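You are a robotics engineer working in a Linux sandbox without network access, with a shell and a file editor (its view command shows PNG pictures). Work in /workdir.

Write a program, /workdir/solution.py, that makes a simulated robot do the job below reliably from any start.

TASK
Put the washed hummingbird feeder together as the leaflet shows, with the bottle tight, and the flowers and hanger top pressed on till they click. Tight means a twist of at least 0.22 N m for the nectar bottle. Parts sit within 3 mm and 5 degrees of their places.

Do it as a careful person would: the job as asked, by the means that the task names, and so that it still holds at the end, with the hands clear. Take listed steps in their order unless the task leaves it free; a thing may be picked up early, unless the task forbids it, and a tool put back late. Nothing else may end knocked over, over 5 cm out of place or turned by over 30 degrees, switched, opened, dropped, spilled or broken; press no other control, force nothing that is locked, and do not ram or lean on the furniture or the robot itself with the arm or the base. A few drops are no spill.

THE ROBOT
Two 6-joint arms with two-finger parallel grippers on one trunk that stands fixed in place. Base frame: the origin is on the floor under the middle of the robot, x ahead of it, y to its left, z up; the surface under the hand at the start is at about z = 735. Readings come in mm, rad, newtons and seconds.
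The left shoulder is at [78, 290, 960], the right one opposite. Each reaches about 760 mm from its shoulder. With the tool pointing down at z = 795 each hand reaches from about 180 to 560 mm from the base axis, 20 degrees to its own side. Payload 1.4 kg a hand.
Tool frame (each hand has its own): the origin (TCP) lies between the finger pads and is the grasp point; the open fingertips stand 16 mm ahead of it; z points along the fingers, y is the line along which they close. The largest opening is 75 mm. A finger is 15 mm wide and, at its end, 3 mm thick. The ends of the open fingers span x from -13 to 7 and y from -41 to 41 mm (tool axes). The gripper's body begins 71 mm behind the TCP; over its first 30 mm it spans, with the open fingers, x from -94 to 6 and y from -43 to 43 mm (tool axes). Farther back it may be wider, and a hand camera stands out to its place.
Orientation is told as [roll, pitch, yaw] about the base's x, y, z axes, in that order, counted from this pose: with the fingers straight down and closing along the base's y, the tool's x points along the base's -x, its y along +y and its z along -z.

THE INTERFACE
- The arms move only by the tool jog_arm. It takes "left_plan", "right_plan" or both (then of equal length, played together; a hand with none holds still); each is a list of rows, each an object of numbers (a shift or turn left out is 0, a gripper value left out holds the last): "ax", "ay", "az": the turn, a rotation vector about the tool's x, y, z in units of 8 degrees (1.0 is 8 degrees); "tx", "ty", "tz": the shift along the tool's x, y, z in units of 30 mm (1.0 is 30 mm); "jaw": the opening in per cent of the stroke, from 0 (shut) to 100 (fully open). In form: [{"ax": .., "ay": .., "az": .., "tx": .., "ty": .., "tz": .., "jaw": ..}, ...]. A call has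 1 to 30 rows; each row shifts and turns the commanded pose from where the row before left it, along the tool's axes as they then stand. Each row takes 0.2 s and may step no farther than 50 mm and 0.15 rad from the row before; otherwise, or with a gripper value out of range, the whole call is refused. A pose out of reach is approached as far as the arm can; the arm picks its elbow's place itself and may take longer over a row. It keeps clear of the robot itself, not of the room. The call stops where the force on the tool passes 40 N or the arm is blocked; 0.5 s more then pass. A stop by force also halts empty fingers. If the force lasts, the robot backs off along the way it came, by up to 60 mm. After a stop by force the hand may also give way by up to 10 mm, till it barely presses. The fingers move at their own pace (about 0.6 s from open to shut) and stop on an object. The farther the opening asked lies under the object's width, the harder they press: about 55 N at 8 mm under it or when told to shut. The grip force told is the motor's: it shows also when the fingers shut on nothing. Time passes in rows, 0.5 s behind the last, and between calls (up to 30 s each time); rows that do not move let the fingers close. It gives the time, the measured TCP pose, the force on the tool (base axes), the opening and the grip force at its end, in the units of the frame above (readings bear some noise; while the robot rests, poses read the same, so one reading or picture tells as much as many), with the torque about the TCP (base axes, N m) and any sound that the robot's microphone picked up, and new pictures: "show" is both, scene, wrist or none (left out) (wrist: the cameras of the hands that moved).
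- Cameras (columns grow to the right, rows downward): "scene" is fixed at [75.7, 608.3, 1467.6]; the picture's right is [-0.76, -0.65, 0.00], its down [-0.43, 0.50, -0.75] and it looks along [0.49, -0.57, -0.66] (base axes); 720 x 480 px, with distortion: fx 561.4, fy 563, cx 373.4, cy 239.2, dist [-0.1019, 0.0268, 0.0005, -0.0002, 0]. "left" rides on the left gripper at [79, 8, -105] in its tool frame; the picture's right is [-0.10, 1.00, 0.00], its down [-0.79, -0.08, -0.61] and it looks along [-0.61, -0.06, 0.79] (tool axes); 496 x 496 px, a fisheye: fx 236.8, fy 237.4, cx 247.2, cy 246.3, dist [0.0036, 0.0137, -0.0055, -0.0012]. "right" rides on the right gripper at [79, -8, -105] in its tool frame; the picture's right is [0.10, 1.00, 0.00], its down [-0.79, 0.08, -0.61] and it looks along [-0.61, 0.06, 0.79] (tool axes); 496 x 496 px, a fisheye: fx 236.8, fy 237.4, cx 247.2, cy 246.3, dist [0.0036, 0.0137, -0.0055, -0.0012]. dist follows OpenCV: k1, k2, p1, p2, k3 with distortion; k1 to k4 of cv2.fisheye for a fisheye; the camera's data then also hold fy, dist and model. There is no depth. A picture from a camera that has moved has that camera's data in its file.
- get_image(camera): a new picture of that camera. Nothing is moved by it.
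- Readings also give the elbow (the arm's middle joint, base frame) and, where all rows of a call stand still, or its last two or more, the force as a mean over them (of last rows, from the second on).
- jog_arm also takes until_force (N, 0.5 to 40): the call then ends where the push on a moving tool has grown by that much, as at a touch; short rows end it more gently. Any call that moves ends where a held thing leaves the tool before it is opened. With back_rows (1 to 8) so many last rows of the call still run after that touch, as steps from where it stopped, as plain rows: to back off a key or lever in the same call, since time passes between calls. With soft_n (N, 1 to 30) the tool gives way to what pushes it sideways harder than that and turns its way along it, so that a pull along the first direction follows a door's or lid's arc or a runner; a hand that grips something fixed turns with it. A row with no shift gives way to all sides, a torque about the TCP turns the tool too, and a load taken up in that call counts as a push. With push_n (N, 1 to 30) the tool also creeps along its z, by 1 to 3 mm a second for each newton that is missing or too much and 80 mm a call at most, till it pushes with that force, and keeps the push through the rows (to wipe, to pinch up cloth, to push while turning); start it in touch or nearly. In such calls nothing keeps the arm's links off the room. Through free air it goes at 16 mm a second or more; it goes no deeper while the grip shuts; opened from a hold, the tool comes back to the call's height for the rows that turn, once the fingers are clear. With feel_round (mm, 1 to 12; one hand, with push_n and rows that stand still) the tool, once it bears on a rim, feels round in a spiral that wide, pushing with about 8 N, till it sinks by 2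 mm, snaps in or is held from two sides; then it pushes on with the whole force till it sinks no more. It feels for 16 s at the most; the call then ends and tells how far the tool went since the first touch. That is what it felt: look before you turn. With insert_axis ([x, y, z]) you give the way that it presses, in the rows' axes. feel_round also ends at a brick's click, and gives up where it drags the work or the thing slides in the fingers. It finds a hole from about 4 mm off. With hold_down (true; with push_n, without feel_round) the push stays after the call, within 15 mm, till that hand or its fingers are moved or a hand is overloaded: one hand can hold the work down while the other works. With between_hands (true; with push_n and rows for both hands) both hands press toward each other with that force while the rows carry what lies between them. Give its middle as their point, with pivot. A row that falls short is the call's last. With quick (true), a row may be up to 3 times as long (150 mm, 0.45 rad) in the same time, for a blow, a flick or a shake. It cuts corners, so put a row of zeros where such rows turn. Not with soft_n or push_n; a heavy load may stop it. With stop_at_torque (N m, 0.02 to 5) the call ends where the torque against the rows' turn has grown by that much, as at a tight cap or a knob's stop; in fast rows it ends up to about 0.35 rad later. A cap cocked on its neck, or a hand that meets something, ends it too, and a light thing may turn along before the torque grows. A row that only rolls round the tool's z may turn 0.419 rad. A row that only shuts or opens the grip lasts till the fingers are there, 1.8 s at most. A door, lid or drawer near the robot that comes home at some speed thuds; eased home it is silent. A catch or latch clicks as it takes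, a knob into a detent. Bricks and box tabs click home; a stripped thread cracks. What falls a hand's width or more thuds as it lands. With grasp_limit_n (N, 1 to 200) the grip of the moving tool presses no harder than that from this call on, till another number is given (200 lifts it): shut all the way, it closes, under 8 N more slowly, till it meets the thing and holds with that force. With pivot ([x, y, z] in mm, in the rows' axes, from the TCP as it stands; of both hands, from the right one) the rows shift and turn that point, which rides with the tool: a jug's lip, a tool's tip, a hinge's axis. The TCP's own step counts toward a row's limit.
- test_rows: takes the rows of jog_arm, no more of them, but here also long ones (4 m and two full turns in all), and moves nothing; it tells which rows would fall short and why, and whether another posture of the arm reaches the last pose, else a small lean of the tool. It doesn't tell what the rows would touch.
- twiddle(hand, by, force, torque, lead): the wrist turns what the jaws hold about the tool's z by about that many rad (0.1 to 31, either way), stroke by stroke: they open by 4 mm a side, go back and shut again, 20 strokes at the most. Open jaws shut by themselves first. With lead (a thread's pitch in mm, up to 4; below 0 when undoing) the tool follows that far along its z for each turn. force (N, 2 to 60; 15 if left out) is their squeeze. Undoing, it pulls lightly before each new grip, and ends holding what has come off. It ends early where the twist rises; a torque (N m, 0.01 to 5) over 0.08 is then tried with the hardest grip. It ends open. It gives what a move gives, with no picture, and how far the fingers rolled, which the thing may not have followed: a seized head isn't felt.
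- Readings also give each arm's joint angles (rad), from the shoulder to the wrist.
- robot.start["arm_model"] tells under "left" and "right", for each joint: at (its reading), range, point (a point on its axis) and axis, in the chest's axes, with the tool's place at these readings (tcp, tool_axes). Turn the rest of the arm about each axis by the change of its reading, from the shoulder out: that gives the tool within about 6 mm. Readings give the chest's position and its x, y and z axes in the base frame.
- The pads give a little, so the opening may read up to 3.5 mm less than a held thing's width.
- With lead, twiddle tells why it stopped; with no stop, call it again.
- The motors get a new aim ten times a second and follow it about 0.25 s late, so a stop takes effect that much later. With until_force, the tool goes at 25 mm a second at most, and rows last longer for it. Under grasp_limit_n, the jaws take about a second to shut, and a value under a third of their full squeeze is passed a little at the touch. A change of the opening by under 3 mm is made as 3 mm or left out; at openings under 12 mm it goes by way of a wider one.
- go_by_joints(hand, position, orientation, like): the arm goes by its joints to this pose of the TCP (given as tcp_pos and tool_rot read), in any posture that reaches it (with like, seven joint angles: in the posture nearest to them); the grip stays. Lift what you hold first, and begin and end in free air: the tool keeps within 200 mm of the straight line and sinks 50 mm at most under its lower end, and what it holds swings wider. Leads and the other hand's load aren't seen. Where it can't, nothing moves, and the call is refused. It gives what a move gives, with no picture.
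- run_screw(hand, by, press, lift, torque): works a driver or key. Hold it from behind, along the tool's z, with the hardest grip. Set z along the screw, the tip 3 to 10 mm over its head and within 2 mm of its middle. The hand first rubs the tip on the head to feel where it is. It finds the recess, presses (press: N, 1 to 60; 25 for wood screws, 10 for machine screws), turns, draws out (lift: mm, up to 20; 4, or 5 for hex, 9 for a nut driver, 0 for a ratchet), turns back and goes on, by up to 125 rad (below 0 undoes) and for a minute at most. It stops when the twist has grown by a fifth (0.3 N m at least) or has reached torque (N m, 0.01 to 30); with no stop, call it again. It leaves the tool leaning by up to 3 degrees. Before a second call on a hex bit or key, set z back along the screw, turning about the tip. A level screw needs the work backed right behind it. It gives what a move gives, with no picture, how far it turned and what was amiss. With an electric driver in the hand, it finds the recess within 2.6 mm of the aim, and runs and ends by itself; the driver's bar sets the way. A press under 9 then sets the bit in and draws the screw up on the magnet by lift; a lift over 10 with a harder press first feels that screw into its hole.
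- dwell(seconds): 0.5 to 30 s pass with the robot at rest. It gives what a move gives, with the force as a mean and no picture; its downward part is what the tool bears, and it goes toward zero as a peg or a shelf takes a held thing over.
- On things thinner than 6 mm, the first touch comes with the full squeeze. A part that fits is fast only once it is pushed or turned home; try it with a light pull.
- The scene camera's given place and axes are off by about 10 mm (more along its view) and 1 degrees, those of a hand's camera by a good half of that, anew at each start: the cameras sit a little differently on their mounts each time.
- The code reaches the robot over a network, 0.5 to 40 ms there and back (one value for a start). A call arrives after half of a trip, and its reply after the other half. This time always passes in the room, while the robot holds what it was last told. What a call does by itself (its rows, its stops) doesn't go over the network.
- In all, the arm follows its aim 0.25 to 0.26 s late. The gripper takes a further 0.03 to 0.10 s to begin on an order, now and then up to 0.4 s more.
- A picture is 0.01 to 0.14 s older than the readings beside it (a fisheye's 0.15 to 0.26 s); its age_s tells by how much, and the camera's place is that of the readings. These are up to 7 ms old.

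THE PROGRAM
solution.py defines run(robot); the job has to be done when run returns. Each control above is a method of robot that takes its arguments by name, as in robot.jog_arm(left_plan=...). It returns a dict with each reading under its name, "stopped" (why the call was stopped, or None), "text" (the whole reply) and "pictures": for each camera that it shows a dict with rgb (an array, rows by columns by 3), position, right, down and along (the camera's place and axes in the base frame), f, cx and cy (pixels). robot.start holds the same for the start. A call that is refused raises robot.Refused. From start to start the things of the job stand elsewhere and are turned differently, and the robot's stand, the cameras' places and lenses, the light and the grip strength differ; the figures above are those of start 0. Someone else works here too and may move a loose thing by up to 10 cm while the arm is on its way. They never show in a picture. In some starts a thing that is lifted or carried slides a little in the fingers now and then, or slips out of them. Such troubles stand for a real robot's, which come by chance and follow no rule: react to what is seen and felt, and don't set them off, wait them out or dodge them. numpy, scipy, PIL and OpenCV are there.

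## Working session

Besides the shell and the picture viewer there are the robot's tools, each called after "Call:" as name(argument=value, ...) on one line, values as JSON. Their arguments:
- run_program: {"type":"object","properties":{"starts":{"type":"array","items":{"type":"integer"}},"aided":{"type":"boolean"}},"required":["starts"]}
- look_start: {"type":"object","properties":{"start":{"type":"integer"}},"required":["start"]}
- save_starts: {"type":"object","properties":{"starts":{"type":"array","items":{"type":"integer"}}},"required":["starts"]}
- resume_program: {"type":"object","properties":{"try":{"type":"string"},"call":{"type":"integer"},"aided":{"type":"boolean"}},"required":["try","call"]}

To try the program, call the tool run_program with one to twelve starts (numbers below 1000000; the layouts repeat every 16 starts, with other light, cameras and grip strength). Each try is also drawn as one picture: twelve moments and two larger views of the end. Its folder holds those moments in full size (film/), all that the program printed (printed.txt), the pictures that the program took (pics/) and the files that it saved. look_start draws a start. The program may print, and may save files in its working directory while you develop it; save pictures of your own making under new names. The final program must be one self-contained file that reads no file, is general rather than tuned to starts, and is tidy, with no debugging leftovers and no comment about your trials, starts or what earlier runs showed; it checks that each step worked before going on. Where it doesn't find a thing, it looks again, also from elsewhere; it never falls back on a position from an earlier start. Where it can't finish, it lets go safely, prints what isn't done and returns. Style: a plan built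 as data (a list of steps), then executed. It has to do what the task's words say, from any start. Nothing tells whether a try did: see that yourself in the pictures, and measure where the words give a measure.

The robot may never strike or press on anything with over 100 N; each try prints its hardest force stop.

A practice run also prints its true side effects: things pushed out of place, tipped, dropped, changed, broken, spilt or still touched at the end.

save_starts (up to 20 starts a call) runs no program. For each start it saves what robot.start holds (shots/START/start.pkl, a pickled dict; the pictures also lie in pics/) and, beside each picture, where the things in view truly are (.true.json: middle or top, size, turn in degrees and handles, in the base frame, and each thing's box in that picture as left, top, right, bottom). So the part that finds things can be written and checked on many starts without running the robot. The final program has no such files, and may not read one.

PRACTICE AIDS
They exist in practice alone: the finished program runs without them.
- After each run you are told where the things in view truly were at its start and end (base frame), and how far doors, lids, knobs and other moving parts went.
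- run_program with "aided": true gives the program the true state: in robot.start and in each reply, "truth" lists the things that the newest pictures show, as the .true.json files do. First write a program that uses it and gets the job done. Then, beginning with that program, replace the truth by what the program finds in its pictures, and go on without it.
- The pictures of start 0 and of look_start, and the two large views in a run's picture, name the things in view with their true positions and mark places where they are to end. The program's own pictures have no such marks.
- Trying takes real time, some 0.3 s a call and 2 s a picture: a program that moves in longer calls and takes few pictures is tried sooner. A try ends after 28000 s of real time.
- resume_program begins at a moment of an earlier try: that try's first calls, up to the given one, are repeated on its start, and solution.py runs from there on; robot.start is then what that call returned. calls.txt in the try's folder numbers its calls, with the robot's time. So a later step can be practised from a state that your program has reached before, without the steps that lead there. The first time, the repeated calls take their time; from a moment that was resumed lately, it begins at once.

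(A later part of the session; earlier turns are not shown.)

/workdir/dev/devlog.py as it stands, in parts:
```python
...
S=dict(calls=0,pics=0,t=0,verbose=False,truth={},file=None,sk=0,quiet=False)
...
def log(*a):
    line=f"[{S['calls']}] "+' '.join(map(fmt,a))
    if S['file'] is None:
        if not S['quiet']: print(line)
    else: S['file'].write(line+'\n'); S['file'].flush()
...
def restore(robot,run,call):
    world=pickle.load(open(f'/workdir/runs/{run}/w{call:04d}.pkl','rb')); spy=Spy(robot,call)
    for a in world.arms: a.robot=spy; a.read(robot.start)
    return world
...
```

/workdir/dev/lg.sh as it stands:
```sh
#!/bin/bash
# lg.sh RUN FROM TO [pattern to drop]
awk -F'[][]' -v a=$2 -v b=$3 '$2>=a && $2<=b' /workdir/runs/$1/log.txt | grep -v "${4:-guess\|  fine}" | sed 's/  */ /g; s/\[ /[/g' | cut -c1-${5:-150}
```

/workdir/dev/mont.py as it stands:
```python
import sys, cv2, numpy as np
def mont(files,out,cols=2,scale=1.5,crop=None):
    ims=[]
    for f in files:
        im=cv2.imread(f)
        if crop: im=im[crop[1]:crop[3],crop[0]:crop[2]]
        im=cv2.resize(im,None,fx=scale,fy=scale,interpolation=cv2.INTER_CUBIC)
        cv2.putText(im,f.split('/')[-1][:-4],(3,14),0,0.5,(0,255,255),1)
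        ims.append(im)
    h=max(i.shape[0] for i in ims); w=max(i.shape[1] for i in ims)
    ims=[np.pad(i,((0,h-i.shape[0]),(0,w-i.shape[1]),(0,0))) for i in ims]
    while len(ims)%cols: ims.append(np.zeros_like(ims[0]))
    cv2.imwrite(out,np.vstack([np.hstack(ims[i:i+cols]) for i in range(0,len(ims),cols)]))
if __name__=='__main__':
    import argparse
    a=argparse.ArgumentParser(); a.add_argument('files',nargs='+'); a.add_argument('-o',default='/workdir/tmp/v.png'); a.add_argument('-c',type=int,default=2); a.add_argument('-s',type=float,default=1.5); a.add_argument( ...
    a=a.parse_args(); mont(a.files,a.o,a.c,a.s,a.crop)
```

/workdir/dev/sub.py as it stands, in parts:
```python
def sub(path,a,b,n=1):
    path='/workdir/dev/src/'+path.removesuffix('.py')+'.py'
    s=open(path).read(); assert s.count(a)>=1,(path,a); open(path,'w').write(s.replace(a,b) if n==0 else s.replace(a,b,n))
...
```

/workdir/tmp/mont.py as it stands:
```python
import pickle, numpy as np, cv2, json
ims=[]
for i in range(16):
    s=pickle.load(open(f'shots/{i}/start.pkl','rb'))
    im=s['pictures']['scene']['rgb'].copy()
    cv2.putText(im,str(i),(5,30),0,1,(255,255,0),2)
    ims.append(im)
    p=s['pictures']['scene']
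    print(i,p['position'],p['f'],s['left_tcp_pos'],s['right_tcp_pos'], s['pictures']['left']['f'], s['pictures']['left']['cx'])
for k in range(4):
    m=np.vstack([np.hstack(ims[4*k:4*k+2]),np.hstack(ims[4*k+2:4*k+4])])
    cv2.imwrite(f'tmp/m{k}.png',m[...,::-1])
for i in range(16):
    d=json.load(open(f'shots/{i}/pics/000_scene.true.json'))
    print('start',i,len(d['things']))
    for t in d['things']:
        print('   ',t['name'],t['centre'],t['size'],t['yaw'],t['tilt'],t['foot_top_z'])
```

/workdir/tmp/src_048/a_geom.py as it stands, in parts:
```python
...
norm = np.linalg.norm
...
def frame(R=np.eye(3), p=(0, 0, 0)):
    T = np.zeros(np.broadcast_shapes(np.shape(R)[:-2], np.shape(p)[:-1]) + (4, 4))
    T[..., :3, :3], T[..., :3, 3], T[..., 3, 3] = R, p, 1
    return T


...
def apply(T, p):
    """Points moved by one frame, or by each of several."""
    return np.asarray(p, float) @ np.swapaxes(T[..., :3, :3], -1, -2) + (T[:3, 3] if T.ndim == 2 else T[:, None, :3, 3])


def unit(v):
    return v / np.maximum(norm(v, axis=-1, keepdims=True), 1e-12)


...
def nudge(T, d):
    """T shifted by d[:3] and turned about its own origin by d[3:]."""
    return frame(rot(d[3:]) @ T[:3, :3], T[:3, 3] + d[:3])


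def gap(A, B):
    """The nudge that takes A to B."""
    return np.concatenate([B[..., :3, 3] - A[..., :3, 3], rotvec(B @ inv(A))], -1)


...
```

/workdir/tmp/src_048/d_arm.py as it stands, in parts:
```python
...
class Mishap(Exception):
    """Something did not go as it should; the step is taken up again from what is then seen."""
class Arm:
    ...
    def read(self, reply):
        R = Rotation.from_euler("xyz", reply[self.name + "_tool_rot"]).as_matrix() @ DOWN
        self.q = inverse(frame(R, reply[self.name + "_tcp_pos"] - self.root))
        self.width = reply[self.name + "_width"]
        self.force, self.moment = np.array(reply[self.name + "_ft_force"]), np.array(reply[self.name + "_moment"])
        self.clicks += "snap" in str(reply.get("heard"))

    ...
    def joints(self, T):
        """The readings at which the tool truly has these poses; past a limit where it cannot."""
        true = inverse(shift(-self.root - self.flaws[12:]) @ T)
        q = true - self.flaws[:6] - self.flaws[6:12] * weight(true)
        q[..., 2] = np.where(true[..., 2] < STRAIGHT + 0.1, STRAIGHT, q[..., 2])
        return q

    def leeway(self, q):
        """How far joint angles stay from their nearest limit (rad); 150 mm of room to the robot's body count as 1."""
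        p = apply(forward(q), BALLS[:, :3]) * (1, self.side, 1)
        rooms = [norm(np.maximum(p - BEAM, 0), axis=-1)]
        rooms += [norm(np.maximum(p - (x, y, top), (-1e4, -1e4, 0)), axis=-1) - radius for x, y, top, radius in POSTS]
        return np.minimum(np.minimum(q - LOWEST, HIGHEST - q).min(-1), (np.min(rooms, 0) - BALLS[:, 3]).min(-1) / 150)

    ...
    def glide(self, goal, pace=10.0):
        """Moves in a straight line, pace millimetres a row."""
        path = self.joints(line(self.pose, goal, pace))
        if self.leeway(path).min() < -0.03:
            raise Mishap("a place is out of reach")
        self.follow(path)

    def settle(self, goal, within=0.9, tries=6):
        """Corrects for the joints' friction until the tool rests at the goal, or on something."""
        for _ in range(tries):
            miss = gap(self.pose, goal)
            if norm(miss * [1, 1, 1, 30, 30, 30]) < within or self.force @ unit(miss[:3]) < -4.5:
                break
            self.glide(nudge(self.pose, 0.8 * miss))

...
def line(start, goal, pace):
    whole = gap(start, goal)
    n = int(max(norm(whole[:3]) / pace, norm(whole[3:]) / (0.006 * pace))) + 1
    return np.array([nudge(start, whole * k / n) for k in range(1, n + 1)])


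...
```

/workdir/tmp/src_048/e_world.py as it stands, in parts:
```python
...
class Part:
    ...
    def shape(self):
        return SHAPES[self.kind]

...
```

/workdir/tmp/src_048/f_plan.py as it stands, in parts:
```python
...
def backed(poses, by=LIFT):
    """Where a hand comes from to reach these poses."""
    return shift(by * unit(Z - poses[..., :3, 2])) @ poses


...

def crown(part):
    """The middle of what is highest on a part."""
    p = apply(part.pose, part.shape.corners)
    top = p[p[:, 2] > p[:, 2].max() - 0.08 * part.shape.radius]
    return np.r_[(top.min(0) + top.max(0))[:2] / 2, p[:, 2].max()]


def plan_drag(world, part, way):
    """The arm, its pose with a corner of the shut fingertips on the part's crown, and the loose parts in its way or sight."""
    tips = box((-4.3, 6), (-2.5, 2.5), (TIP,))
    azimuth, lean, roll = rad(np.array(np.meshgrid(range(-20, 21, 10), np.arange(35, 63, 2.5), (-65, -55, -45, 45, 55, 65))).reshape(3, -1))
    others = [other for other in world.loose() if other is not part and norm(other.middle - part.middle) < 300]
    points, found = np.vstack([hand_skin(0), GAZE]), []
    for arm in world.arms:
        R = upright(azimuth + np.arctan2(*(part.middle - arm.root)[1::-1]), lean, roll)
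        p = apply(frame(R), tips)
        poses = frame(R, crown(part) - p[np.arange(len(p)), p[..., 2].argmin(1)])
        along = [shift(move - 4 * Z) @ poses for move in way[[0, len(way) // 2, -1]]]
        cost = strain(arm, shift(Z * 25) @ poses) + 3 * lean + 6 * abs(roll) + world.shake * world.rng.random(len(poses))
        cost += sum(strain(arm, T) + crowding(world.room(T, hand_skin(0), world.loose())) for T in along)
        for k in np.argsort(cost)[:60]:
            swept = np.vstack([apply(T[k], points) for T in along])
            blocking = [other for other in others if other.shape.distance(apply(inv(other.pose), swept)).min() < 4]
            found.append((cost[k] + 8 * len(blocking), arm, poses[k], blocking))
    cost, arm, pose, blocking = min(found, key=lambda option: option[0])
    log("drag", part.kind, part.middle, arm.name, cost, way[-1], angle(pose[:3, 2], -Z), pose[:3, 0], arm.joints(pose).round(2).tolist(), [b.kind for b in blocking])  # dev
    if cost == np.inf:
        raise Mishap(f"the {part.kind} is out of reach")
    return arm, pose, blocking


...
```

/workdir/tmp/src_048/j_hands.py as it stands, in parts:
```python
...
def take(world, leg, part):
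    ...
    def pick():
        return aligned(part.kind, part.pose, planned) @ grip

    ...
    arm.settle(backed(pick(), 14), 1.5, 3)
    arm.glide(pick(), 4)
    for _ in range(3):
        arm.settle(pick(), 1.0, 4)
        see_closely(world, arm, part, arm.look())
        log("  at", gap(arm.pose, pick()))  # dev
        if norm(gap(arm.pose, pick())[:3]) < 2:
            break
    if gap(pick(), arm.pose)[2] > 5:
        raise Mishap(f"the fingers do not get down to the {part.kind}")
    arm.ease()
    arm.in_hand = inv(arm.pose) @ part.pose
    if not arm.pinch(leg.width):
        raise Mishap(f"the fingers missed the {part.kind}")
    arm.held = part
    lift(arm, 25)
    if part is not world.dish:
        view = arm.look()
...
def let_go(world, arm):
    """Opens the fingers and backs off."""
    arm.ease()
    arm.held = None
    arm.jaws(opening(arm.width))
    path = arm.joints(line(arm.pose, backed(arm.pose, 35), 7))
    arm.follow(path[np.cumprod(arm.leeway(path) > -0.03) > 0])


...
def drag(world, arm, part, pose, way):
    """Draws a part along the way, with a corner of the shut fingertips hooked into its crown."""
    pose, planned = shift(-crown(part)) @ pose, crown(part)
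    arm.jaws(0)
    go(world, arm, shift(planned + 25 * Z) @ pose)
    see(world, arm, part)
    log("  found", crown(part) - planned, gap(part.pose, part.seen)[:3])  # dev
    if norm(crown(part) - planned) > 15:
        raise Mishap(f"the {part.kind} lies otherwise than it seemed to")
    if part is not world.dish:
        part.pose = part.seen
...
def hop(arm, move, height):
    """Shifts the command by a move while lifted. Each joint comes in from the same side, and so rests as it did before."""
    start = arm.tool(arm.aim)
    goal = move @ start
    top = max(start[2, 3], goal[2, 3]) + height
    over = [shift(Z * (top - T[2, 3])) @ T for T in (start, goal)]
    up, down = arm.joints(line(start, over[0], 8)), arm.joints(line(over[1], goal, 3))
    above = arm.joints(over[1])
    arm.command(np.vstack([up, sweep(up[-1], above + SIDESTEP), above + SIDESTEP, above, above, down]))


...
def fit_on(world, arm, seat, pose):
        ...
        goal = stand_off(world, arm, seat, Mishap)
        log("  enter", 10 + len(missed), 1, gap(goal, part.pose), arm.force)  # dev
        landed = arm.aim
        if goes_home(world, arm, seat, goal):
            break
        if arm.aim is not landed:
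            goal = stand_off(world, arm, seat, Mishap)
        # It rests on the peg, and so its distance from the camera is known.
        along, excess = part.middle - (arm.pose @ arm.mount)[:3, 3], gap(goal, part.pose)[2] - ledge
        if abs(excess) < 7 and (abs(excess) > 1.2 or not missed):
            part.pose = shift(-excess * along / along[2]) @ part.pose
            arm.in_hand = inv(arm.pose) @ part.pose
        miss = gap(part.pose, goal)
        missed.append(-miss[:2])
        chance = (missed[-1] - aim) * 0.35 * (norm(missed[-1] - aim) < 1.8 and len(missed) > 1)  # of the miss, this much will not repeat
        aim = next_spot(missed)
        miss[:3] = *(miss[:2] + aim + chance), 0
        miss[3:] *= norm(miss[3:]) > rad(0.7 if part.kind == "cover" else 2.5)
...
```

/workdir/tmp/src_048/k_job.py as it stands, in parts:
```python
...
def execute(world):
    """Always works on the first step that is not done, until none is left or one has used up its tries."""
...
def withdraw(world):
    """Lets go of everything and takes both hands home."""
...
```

```bash
cd /workdir && dev/lg.sh 050_start52 1135 1500 'follow|feeder|fine|touch|enter|press|width|raw|jog|  at |guess|STEP|found|lower|twist|pulled' 150 | grep -v "t=" | grep -E "drag|leg|MISHAP|bearing|seated" | head -30; ls runs/050_start52 | grep -E "v(099|100|102|113)" ; ls runs/050_start52/w09* runs/050_start52/w10*; cat dev/devlog.py | sed -n 1,200p | grep -n "def restore" -A22; cat dev/stub.py
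```

```text
[1135] dragged [5.9 -33.6 -2.2 -0.4 0.9 -0.1] [3.7 0.5 -1.3]
[1136] dragged [13.8 -54.8 3.5 -0. -0.3 -0.2] [0.9 0.7 0. ]
[1137] dragged [7.8 -76.5 -4.3 0.1 0.8 0.1] [-2.2 0.1 0.7]
[1141] drag flower [756.3 -191.4 743.4] right 8.10 [15. -75. 0.] 52.50 [-0.2 -0.8 -0.6] [0.2, 1.27, 0.94, -0.03, -0.11, -0.82] []
[1158] bearing [1.4 0.6 -0.8 0.1 -0.4 0.1]
[1160] dragged [12.4 -14.4 -1.7 -0.3 0.5 -0.1] [-1.7 0.1 0.6]
[1161] dragged [11.7 -34.8 -10.9 0.1 1.5 0.1] [0.6 0.3 -0.6]
[1165] drag flower [761.1 -201.6 746.2] right 7.80 [10. -75. 0.] 55.00 [-0.3 -0.8 -0.6] [0.22, 1.28, 0.92, -0.06, 0.06, -0.69] []
[1183] bearing [1.7 0. -4.6 0. -0.4 0. ]
[1185] dragged [3.8 -14.8 -8.3 0. 1. -0.3] [-0.2 -1. 0.9]
[1189] MISHAP the flower did not come along
[1189] drag flower [763.6 -199.8 746.5] right 7.87 [10. -70. 0.] 55.00 [-0.3 -0.8 -0.6] [0.22, 1.28, 0.91, -0.06, 0.05, -0.69] []
[1207] bearing [2. 0.1 -1.6 0.1 -0.6 -0. ]
[1209] dragged [4.5 -18.5 -11.6 -0. 1.6 0. ] [0.4 0.7 -0.5]
[1213] MISHAP the flower did not come along
[1213] drag flower [764.4 -199.9 746.5] right 7.88 [5. -70. 0.] 52.50 [-0.2 -0.8 -0.6] [0.18, 1.29, 0.87, 0.03, -0.12, -0.82] []
[1229] bearing [-0.6 0.2 -9.3 -0.2 0.3 0. ]
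[1231] dragged [1.8 -17.7 -6.2 0. 0.5 -0.1] [3.5 0.4 -0.8]
[1235] MISHAP the flower did not come along
[1235] drag flower [761.5 -200.4 746.1] right 8.06 [10. -75. 0.] 55.00 [-0.2 -0.8 -0.6] [0.18, 1.25, 0.98, -0.09, -0.12, -0.82] []
[1251] bearing [-0.1 -1.2 -7.4 0.2 -0.7 -0.2]
[1253] dragged [9.1 -13.4 2.7 -0. -0.4 -0.3] [-1.9 0. 0.4]
[1254] dragged [8.8 -36.3 -2.1 -0.1 0.9 0. ] [-2.5 -0.3 1.3]
[1255] dragged [8.8 -55. -6.8 0.1 1. -0.1] [-0.9 -0.8 0.5]
[1259] drag flower [773.4 -218.7 743.6] right 8.01 [0. -70. 0.] 55.00 [-0.2 -0.8 -0.6] [0.15, 1.32, 0.86, -0.05, -0.12, -0.81] []
[1276] bearing [2.8 -1.3 -3.6 0.1 -0.8 -0.1]
[1278] dragged [-1.2 -12.3 0.3 0.7 0.2 0.6] [2.4 1.2 0.5]
[1279] dragged [1.4 -50.4 0.8 0.1 -0.3 0.1] [3.6 0. -0.6]
[1280] dragged [-0.4 -70.1 -0.2 0.1 0.1 -0.2] [-0.1 0.6 0.3]
[1284] drag flower [776.2 -291.3 743.2] right 7.96 [-70. -20. 0.] 55.00 [-0.1 -0.8 -0.6] [0.01, 1.31, 0.89, -0.04, -0.29, -0.94] []
v0997_5.jpg
v1000_6.jpg
v1022_8.jpg
v1025_9.jpg
v1133_3.jpg
v1138_4.jpg
runs/050_start52/w0918.pkl
runs/050_start52/w0943.pkl
runs/050_start52/w0976.pkl
runs/050_start52/w1003.pkl
runs/050_start52/w1028.pkl
runs/050_start52/w1053.pkl
runs/050_start52/w1077.pkl
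50:def restore(robot,run,call):
51-    world=pickle.load(open(f'/workdir/runs/{run}/w{call:04d}.pkl','rb')); spy=Spy(robot,call)
52-    for a in world.arms: a.robot=spy; a.read(robot.start)
53-    return world
54-class Stop(Exception): pass
55-def upgrade(world):
56-    """old checkpoints"""
57-    world.surveyed=True
58-    for a in world.arms: a.adrift=True
59-    return world
import sys,traceback,io,contextlib; sys.path[:0]=['/workdir/dev/src','/workdir/dev']
import k_job, devlog
def run(robot):
    devlog.S['stop']=lambda w,name: w.shake>2.3 or devlog.S['calls']>LIMIT
    out=io.StringIO()
    try:
        with contextlib.redirect_stdout(out): k_job.run(devlog.Spy(robot))
    except devlog.Stop: print('STOPPED')
    except Exception as e:
        devlog.log('CRASH',traceback.format_exc()); print('CRASH',repr(e)[:100])
    print(len(out.getvalue().splitlines()),'mishaps;',[l[10:30] for l in out.getvalue().splitlines() if l.startswith('Not done')][:1])
LIMIT=2200
```

```bash
cd /workdir && cd runs/050_start52 && python3 ../../dev/mont.py v0997_5.jpg v1000_6.jpg v1022_8.jpg v1025_9.jpg v1133_3.jpg v1138_4.jpg -c 3 -s 1.0 && cd /workdir && ls -la tmp/v.png
```

```text
-rw-r--r-- 1 agent agent 1300222 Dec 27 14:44 tmp/v.png
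```

View /workdir/tmp/v.png

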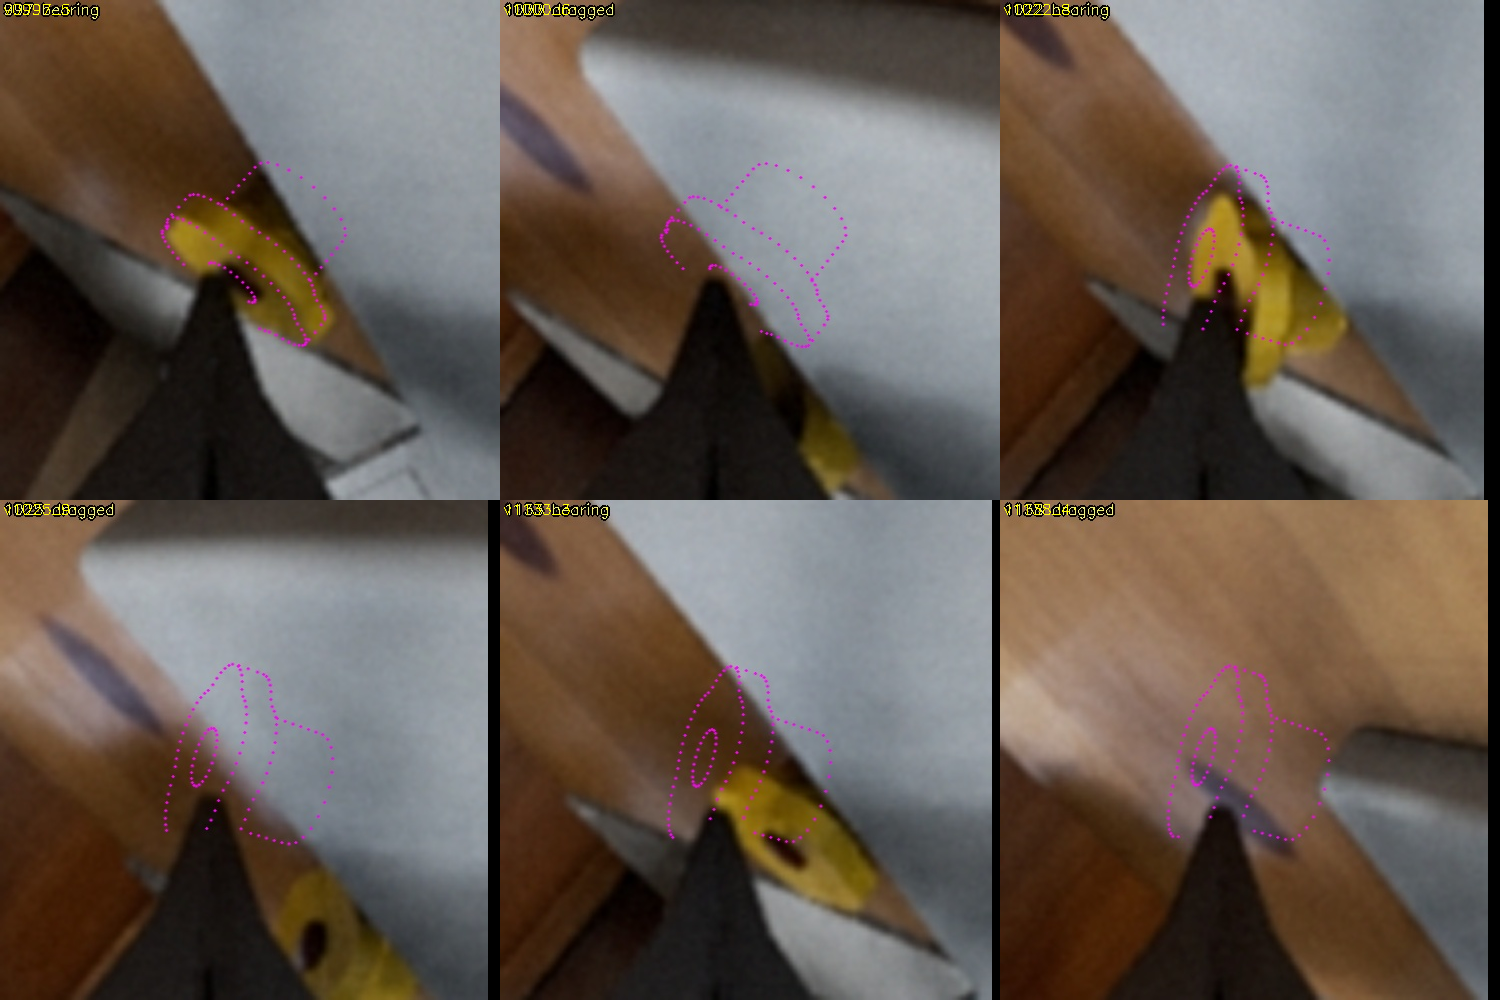

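```bash
cd /workdir && cat > tmp/ed1.py <<'EOF'
import sys; sys.path.insert(0,'/workdir/dev')
from sub import sub, between
sub('f_plan','''def crown(part):
    """The middle of what is highest on a part."""
    p = apply(part.pose, part.shape.corners)
    top = p[p[:, 2] > p[:, 2].max() - 0.08 * part.shape.radius]
    return np.r_[(top.min(0) + top.max(0))[:2] / 2, p[:, 2].max()]
''','''def hook(part, way):
    """Where a fingertip catches a part to drag it: amid what is highest on it, or behind that if it lies on its side."""
    p = apply(part.pose, part.shape.corners)
    top = p[p[:, 2] > p[:, 2].max() - 0.08 * part.shape.radius]
    behind = 0.4 * min(part.shape.radius, 25) * unit(way[:3].sum(0)) * (45 < part.tilt < 135)
    return np.r_[(top.min(0) + top.max(0))[:2] / 2, p[:, 2].max()] - behind
''')
sub('f_plan',"on the part's crown, and","at the part's hook, and")
sub('f_plan',"frame(R, crown(part) - p","frame(R, hook(part, way) - p")
s=open('/workdir/dev/src/j_hands.py').read()
s=s.replace('crown(part)','hook(part, way)').replace("with a corner of the shut fingertips hooked into its crown","with a corner of the shut fingertips")
open('/workdir/dev/src/j_hands.py','w').write(s)
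sub('j_hands','''        along, excess = part.middle - (arm.pose @ arm.mount)[:3, 3], gap(goal, part.pose)[2] - ledge
        if abs(excess) < 7 and (abs(excess) > 1.2 or not missed):''','''        along, excess = unit(gap(arm.pose @ arm.mount, part.pose)[:3]), gap(goal, part.pose)[2] - ledge
        if along[2] < -0.35 and abs(excess) < 7 and (abs(excess) > 1.2 or not missed):''')
sub('j_hands','''    goal = move @ start
    top =''','''    goal = move @ start
    if norm(gap(start, goal)[:2]) > 45:
        raise Mishap("the held part is far from its seat")
    top =''')
sub('j_hands','''    path = arm.joints(line(arm.pose, backed(arm.pose, 35), 7))''','''    path = arm.joints(line(arm.pose, backed(arm.pose, max(35, 0.7 * arm.width)), 7))''')
sub('j_hands','''    if gap(pick(), arm.pose)[2] > 5:
        raise Mishap(f"the fingers do not get down to the {part.kind}")''','''    if abs(gap(pick(), arm.pose)[:3]).max() > 5:
        raise Mishap(f"the fingers do not get to the {part.kind}")''')
sub('d_arm','''        """Corrects for the joints' friction until the tool rests at the goal, or on something."""
        for _ in range(tries):
            miss = gap(self.pose, goal)
            if norm(miss * [1, 1, 1, 30, 30, 30]) < within or self.force @ unit(miss[:3]) < -4.5:
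                break
            self.glide(nudge(self.pose, 0.8 * miss))''','''        """Corrects for the joints' friction until the tool rests at the goal, or on something, or can reach no farther."""
        for _ in range(tries):
            miss = gap(self.pose, goal)
            step = nudge(self.pose, 0.8 * miss)
            if norm(miss * [1, 1, 1, 30, 30, 30]) < within or self.force @ unit(miss[:3]) < -4.5 or self.leeway(self.joints(step)) < -0.03:
                break
            self.glide(step)''')
EOF
python3 tmp/ed1.py && grep -n "def gap" -A6 dev/src/a_geom.py && grep -n "radius" dev/src/a_geom.py && cat dev/sub.py && ls tmp/*.py | tr '\n' ' ' && grep -l restore tmp/*.py dev/*.py
```

```text
84:def gap(A, B):
85-    """The nudge that takes A to B."""
86-    return np.concatenate([B[..., :3, 3] - A[..., :3, 3], rotvec(B @ inv(A))], -1)
87-
88-
89-def spread(mm, deg, R=None):
90-    """Covariance of a nudge, from its deviations along and about the axes R."""
129:        self.radius = norm(corners - self.middle, axis=1).max()
180:        self.radius = norm(self.corners - self.middle, axis=1).max()
206:            near = np.flatnonzero(~hidden & (to @ to - (rays @ to) ** 2 < (solid.radius + grow + 1) ** 2))
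def sub(path,a,b,n=1):
    path='/workdir/dev/src/'+path.removesuffix('.py')+'.py'
    s=open(path).read(); assert s.count(a)>=1,(path,a); open(path,'w').write(s.replace(a,b) if n==0 else s.replace(a,b,n))
def between(path,a,b,new):
    """replace from the start of a up to (not including) b"""
    path='/workdir/dev/src/'+path.removesuffix('.py')+'.py'
    s=open(path).read(); i=s.index(a); j=len(s) if b is None else s.index(b,i+1); open(path,'w').write(s[:i]+new+s[j:])
tmp/b1.py tmp/b2.py tmp/b3.py tmp/b4.py tmp/b5.py tmp/b6.py tmp/bench.py tmp/body.py tmp/body2.py tmp/body3.py tmp/body4.py tmp/built.py tmp/c1.py tmp/c2.py tmp/cal1.py tmp/cal2.py tmp/cal3.py tmp/cal4.py tmp/cal5.py tmp/cal6.py tmp/col.py tmp/col2.py tmp/col3.py tmp/df2.py tmp/df3.py tmp/dg.py tmp/dry.py tmp/ed1.py tmp/ed2.py tmp/ed3.py tmp/far.py tmp/fing.py tmp/fit1.py tmp/fit2.py tmp/g1.py tmp/g_find_old.py tmp/ins.py tmp/kin.py tmp/lay.py tmp/leaf.py tmp/m1.py tmp/mat.py tmp/mont.py tmp/ph.py tmp/prof.py tmp/r1.py tmp/r2.py tmp/s1.py tmp/s2.py tmp/s3.py tmp/s4.py tmp/s5.py tmp/s6.py tmp/s7.py tmp/st.py tmp/t1.py tmp/t2.py tmp/t3.py tmp/tk.py tmp/truthworld.py dev/devlog.py
dev/lab.py
```

```bash
cd /workdir && cat > dev/res.sh <<'EOF'
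#!/bin/bash
# res.sh RUN CALL NCALLS -> solution.py that resumes there
cat > /workdir/solution.py <<EOT
import sys,traceback,io,contextlib; sys.path[:0]=['/workdir/dev/src','/workdir/dev']
import k_job, devlog
def run(robot):
    devlog.S['stop']=lambda w,name: w.shake>2.3 or devlog.S['calls']>$2+$3
    world=devlog.restore(robot,'$1',$2); out=io.StringIO()
    try:
        with contextlib.redirect_stdout(out): k_job.execute(world); k_job.withdraw(world)
    except devlog.Stop: print('STOPPED')
    except Exception as e:
        devlog.log('CRASH',traceback.format_exc()); print('CRASH',repr(e)[:100])
    print(len(out.getvalue().splitlines()),'mishaps')
EOT
EOF
chmod +x dev/res.sh; dev/res.sh 050_start52 1003 130; cat dev/devlog.py | sed -n 1,49p
```

```text
"""Logging for development only."""
import numpy as np, pickle, os, time
np.set_printoptions(linewidth=250,suppress=True,precision=1)
S=dict(calls=0,pics=0,t=0,verbose=False,truth={},file=None,sk=0,quiet=False)
def fmt(a):
    if isinstance(a,(float,np.floating)): return f'{a:.2f}'
    if isinstance(a,np.ndarray):
        if a.dtype==bool: return ''.join('01'[int(x)] for x in a.ravel())
        if a.shape==(6,) : return str(np.r_[a[:3],np.degrees(a[3:])].round(1)) if abs(a[3:]).max()<3.2 and S.get('gap',True) else str(a.round(2))
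        return str(a.round(1))
    return str(a)
def log(*a):
    line=f"[{S['calls']}] "+' '.join(map(fmt,a))
    if S['file'] is None:
        if not S['quiet']: print(line)
    else: S['file'].write(line+'\n'); S['file'].flush()
def extra(r): return {k:v for k,v in r.items() if not k.startswith(('left_','right_','chest','left joints','right joints')) and k not in('text','t','stopped','pictures','truth','arm_model','stops so far')}
def trace(arm,rows,options,r):
    h=arm.name
    if S['verbose'] or r['stopped'] or extra(r):
        log(f"    t={r['t']} {h} n={len(rows)} {options} p={arm.pose[:3,3].round(1)} F={r[h+'_ft_force']} M={r[h+'_moment']} w={r[h+'_width']} stop={r['stopped']} {extra(r)}")
def keep(name,thing):
    if S['file'] is not None: pickle.dump(thing,open(name+'.pkl','wb'))
def sketch(view,items,label=''):
    if S['file'] is None: return
    import dbg, cv2
    im=dbg.draw(view,items,size=(500,500),label=f"{S['calls']} "+label,pad=40); cv2.imwrite(f"v{S['calls']:04d}_{S['sk']%10}.jpg",im); S['sk']+=1
class Spy:
    """Counts calls and notes the truth."""
    def __init__(self,robot,first=0):
        self.__dict__.update(robot=robot,start=robot.start,Refused=robot.Refused); S['file']=open('log.txt','w'); S['calls']=first
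    def __getattr__(self,name):
        f=getattr(self.robot,name)
        def call(**k):
            r=f(**k); S['calls']+=1; S['t']=r.get('t')
            if r.get('pictures') and 'truth' in r: S['truth']=r['truth']
            return r
        return call
def keep_view(arm,picture,view):
    if S['file'] is not None: pickle.dump(dict(picture=picture,pose=view.pose,white=arm.white,hand=arm.pose,width=arm.width,arm=arm.name,truth=S['truth']),open(f"p{S['calls']:04d}.pkl",'wb'))
def checkpoint(world,name):
    """Saves the world so that a run can be resumed at this call."""
    log('==== STEP',name,'t',S['t'],'cpu',round(time.process_time()),'wall',round(time.time()-S.setdefault('t0',time.time())))
    if S['file'] is None: return
    robots=[a.robot for a in world.arms]
    for a in world.arms: a.robot=None
    pickle.dump(world,open(f"w{S['calls']:04d}.pkl",'wb'))
    for a,r in zip(world.arms,robots): a.robot=r
    if S.get("stop") and S["stop"](world,name): raise Stop
```

Call:
resume_program(try="050_start52", call=1003, aided=true)

```text
start 52: the program ran to its end; ended at 2036 s after 131 calls; force stops 0; side effects: none; picture: runs/051_start52/film.png
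truly, at the start (base frame, mm): nectar dish middle [634.0, 47.0, 773.0], turned 4.0 degrees; feeder cover middle [640.0, 413.0, 758.0], turned -167.0 degrees; perch middle [519.0, 411.0, 754.0], turned 76.0 degrees; perch middle [452.0, 331.0, 754.0], turned 80.0 degrees; perch middle [546.0, 219.0, 754.0], turned 157.0 degrees; perch middle [459.0, 420.0, 754.0], turned 162.0 degrees; perch middle [386.0, 327.0, 742.0], turned 118.0 degrees; perch middle [397.0, -34.0, 749.0], turned 87.0 degrees; feeding flower middle [481.0, -33.0, 755.0], turned 2.0 degrees; feeding flower middle [365.0, -245.0, 743.0], turned -152.0 degrees; feeding flower middle [573.0, -298.0, 743.0], turned -95.0 degrees; feeding flower middle [752.0, -182.0, 743.0], turned 145.0 degrees; feeding flower middle [423.0, -295.0, 743.0], turned 68.0 degrees; feeding flower middle [520.0, -291.0, 743.0], turned 153.0 degrees; nectar bottle middle [700.0, -109.0, 774.0], turned -83.0 degrees; hanger top middle [606.0, -127.0, 769.0], turned -35.0 degrees
truly, at the end (base frame, mm): nectar dish middle [480.0, 1.0, 773.0], turned -89.0 degrees; feeder cover middle [480.0, 1.0, 777.0], turned 151.0 degrees; perch middle [559.0, 49.0, 758.0], turned 34.0 degrees; perch middle [400.0, 46.0, 758.0], turned 153.0 degrees; perch middle [479.0, 93.0, 758.0], turned 93.0 degrees; perch middle [401.0, -46.0, 758.0], turned -150.0 degrees; perch middle [481.0, -91.0, 758.0], turned -92.0 degrees; perch middle [561.0, -43.0, 758.0], turned -26.0 degrees; feeding flower middle [440.0, -23.0, 784.0], turned -10.0 degrees; feeding flower middle [481.0, -46.0, 784.0], turned 146.0 degrees; feeding flower middle [521.0, -22.0, 784.0], turned 0.0 degrees; feeding flower middle [325.0, -235.0, 746.0], turned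 169.0 degrees; feeding flower middle [480.0, 48.0, 784.0], turned -153.0 degrees; feeding flower middle [440.0, 24.0, 784.0], turned -2.0 degrees; nectar bottle middle [486.0, -394.0, 763.0], turned 79.0 degrees; hanger top middle [606.0, -127.0, 769.0], turned -35.0 degrees
STOPPED
0 mishaps
```

```bash
cd /workdir && dev/lg.sh 051_start52 1003 1500 'follow|feeder|fine|touch|enter|press|width|raw|jog|  at |guess|STEP|found|lower|twist|pulled' 150 | grep -v "t=" | grep -E "drag |leg|MISHAP|bearing|seated|seen flower" | head -30
```

```text
[1003] drag flower [759.3 -203.4 746.4] right 7.72 [10. -75. 0.] 52.50 [-0.2 -0.8 -0.6] [0.19, 1.24, 0.96, -0.02, -0.11, -0.81] []
[1006] seen flower [759.9 -200.5 744.9] 63.27 0.53 was -inf
[1018] bearing [-1. -2.1 -8.8 0.2 0.2 -0. ]
[1025] seen flower [772.3 -197.9 744.6] 65.92 0.50 was -inf
[1025] drag flower [769.6 -201.2 746.1] right 7.89 [0. -70. 0.] 55.00 [-0.2 -0.8 -0.6] [0.19, 1.3, 0.87, -0.03, -0.11, -0.81] []
[1028] seen flower [771.9 -195.7 744.1] 65.48 0.64 was -inf
[1043] bearing [1.5 -0.6 -5.3 0. -0.4 -0.1]
[1050] seen flower [772.6 -227.4 741.9] 178.56 0.55 was -inf
[1050] drag flower [769.7 -230.5 743.6] right 7.89 [-5. -75. 0.] 55.00 [-0.2 -0.8 -0.6] [0.14, 1.29, 0.93, -0.09, -0.12, -0.81] []
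[1053] seen flower [771.5 -224.9 742.5] 179.29 0.59 was -inf
[1067] bearing [1.9 -0.3 -4. -0. -0.5 0.1]
[1076] seen flower [768.4 -303.4 743. ] 179.21 0.66 was -inf
[1076] drag flower [767.7 -304. 743.3] right 7.68 [-70. -5. 0.] 52.50 [-0.4 -0.7 -0.6] [0.07, 1.31, 0.86, 0.01, 0.05, -0.69] []
[1079] seen flower [767.9 -301.7 742. ] 179.60 0.62 was -inf
[1093] bearing [1.5 0.2 -3.9 0.1 -0.2 -0. ]
[1101] seen flower [696.9 -311.4 743. ] 179.61 0.60 was -inf
[1101] leg flower [696.5 -311.6 743.3] 179.61 right 6.91 None [333.8 -254.3 759.2] 49.62 32.00
[1104] seen flower [698.3 -310.1 741.7] 178.23 0.50 was -inf
[1134] seen flower [329.7 -247.1 751.5] 63.30 0.46 was -inf
```

```bash
cd /workdir && cat dev/build.py && python3 dev/build.py tmp/built.py && wc tmp/built.py && sed -n 1,60p tmp/built.py && cat > tmp/unused.py <<'EOF'
import ast,sys,re,collections
src=open(sys.argv[1]).read(); t=ast.parse(src)
names=collections.Counter(n.id for n in ast.walk(t) if isinstance(n,ast.Name) and isinstance(n.ctx,ast.Load))
attrs=collections.Counter(n.attr for n in ast.walk(t) if isinstance(n,ast.Attribute) and isinstance(n.ctx,ast.Load))
for n in t.body:
    if isinstance(n,(ast.FunctionDef,ast.ClassDef)) and not names[n.name] and n.name!='run': print('unused top',n.name)
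    if isinstance(n,ast.Assign):
        for x in ast.walk(n):
            if isinstance(x,ast.Name) and isinstance(x.ctx,ast.Store) and not names[x.id]: print('unused const',x.id)
    if isinstance(n,(ast.Import,ast.ImportFrom)):
        for a in n.names:
            if not names[a.asname or a.name]: print('unused import',a.name)
    if isinstance(n,ast.ClassDef):
        for m in n.body:
            if isinstance(m,ast.FunctionDef) and not attrs[m.name] and not m.name.startswith('__'): print('unused method',n.name,m.name)
for n in ast.walk(t):
    if isinstance(n,ast.Attribute) and isinstance(n.ctx,ast.Store) and not attrs[n.attr]: print('unused attr',n.attr,n.lineno)
    if isinstance(n,ast.FunctionDef):
        loads={x.id for x in ast.walk(n) if isinstance(x,ast.Name) and isinstance(x.ctx,ast.Load)}
        for x in ast.walk(n):
            if isinstance(x,ast.Name) and isinstance(x.ctx,ast.Store) and x.id not in loads and x.id!='_': print('unused local',n.name,x.id)
        for a in n.args.args:
            if a.arg not in loads and a.arg!='self': print('unused arg',n.name,a.arg)
import builtins
defined={x.id for x in ast.walk(t) if isinstance(x,ast.Name) and isinstance(x.ctx,ast.Store)}|{x.name for x in ast.walk(t) if isinstance(x,(ast.FunctionDef,ast.ClassDef))}|{x.arg for x in ast.walk(t) if isinstance(x,ast.arg)}|{(a.asname or a.name) for x in ast.walk(t) if isinstance(x,(ast.Import,ast.ImportFrom)) for a in x.names}|{x.name for x in ast.walk(t) if isinstance(x,ast.ExceptHandler)}|set(dir(builtins))
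print('undefined',set(names)-defined)
tops=[n.name for n in t.body if isinstance(n,(ast.FunctionDef,ast.ClassDef))]+[x.id for n in t.body if isinstance(n,ast.Assign) for tg in n.targets for x in ast.walk(tg) if isinstance(x,ast.Name)]
print('twice',[k for k,v in collections.Counter(tops).items() if v>1])
print('longest',max(map(len,src.split('\n'))),sum(len(l)>140 for l in src.split('\n')))
EOF
python3 tmp/unused.py tmp/built.py
```

```text
"""Joins the modules into /workdir/solution.py (or the given file)."""
import re,sys,glob
src={f.split('/')[-1][0]:open(f).read() for f in glob.glob('/workdir/dev/src/*.py')}
head='''"""Puts the hummingbird feeder together as its leaflet shows.

The hands' cameras first calibrate the arms on the dish and find the parts by fitting their known shapes to the
pictures. PLAN, near the end, lists the steps; each has a test of whether it is done, and is tried till it is.
"""
'''
out=[]
for k in 'abcdegfhijk':
    lines=[l for l in src[k].split('\n') if not l.rstrip().endswith('# dev')]
    out.append('\n'.join(lines).strip('\n'))
text=head+'\n\n\n'.join(out)+'\n'
open(sys.argv[1] if len(sys.argv)>1 else '/workdir/solution.py','w').write(text)
  2226  14164 106523 tmp/built.py
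"""Puts the hummingbird feeder together as its leaflet shows.

The hands' cameras first calibrate the arms on the dish and find the parts by fitting their known shapes to the
pictures. PLAN, near the end, lists the steps; each has a test of whether it is done, and is tried till it is.
"""
import itertools
from collections import namedtuple
from contextlib import suppress
from functools import lru_cache

import cv2
import numpy as np
from scipy.optimize import least_squares
from scipy.sparse.csgraph import dijkstra
from scipy.spatial import ConvexHull, KDTree
from scipy.spatial.transform import Rotation

# ---------------------------------------------------------------------------
# Frames (4 x 4 matrices, millimetres)
# ---------------------------------------------------------------------------

rad = np.radians
norm = np.linalg.norm
X, Y, Z = np.eye(3)


def frame(R=np.eye(3), p=(0, 0, 0)):
    T = np.zeros(np.broadcast_shapes(np.shape(R)[:-2], np.shape(p)[:-1]) + (4, 4))
    T[..., :3, :3], T[..., :3, 3], T[..., 3, 3] = R, p, 1
    return T


def shift(*p):
    return frame(p=p[0] if len(p) == 1 else p)


def rot(v):
    return Rotation.from_rotvec(np.array(v, float)).as_matrix()


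def turn(v):
    return frame(rot(v))


def rotvec(R):
    return Rotation.from_matrix(R[..., :3, :3]).as_rotvec()


def trued(T):
    """The frame, rid of rounding errors."""
    return frame(rot(rotvec(T)), T[:3, 3])


def inv(T):
    back = np.swapaxes(T[..., :3, :3], -1, -2)
    return frame(back, -(back @ T[..., :3, 3:])[..., 0])


def apply(T, p):
    """Points moved by one frame, or by each of several."""
unused const _
unused arg let_go world
unused attr index 384
undefined set()
twice []
longest 171 6
```

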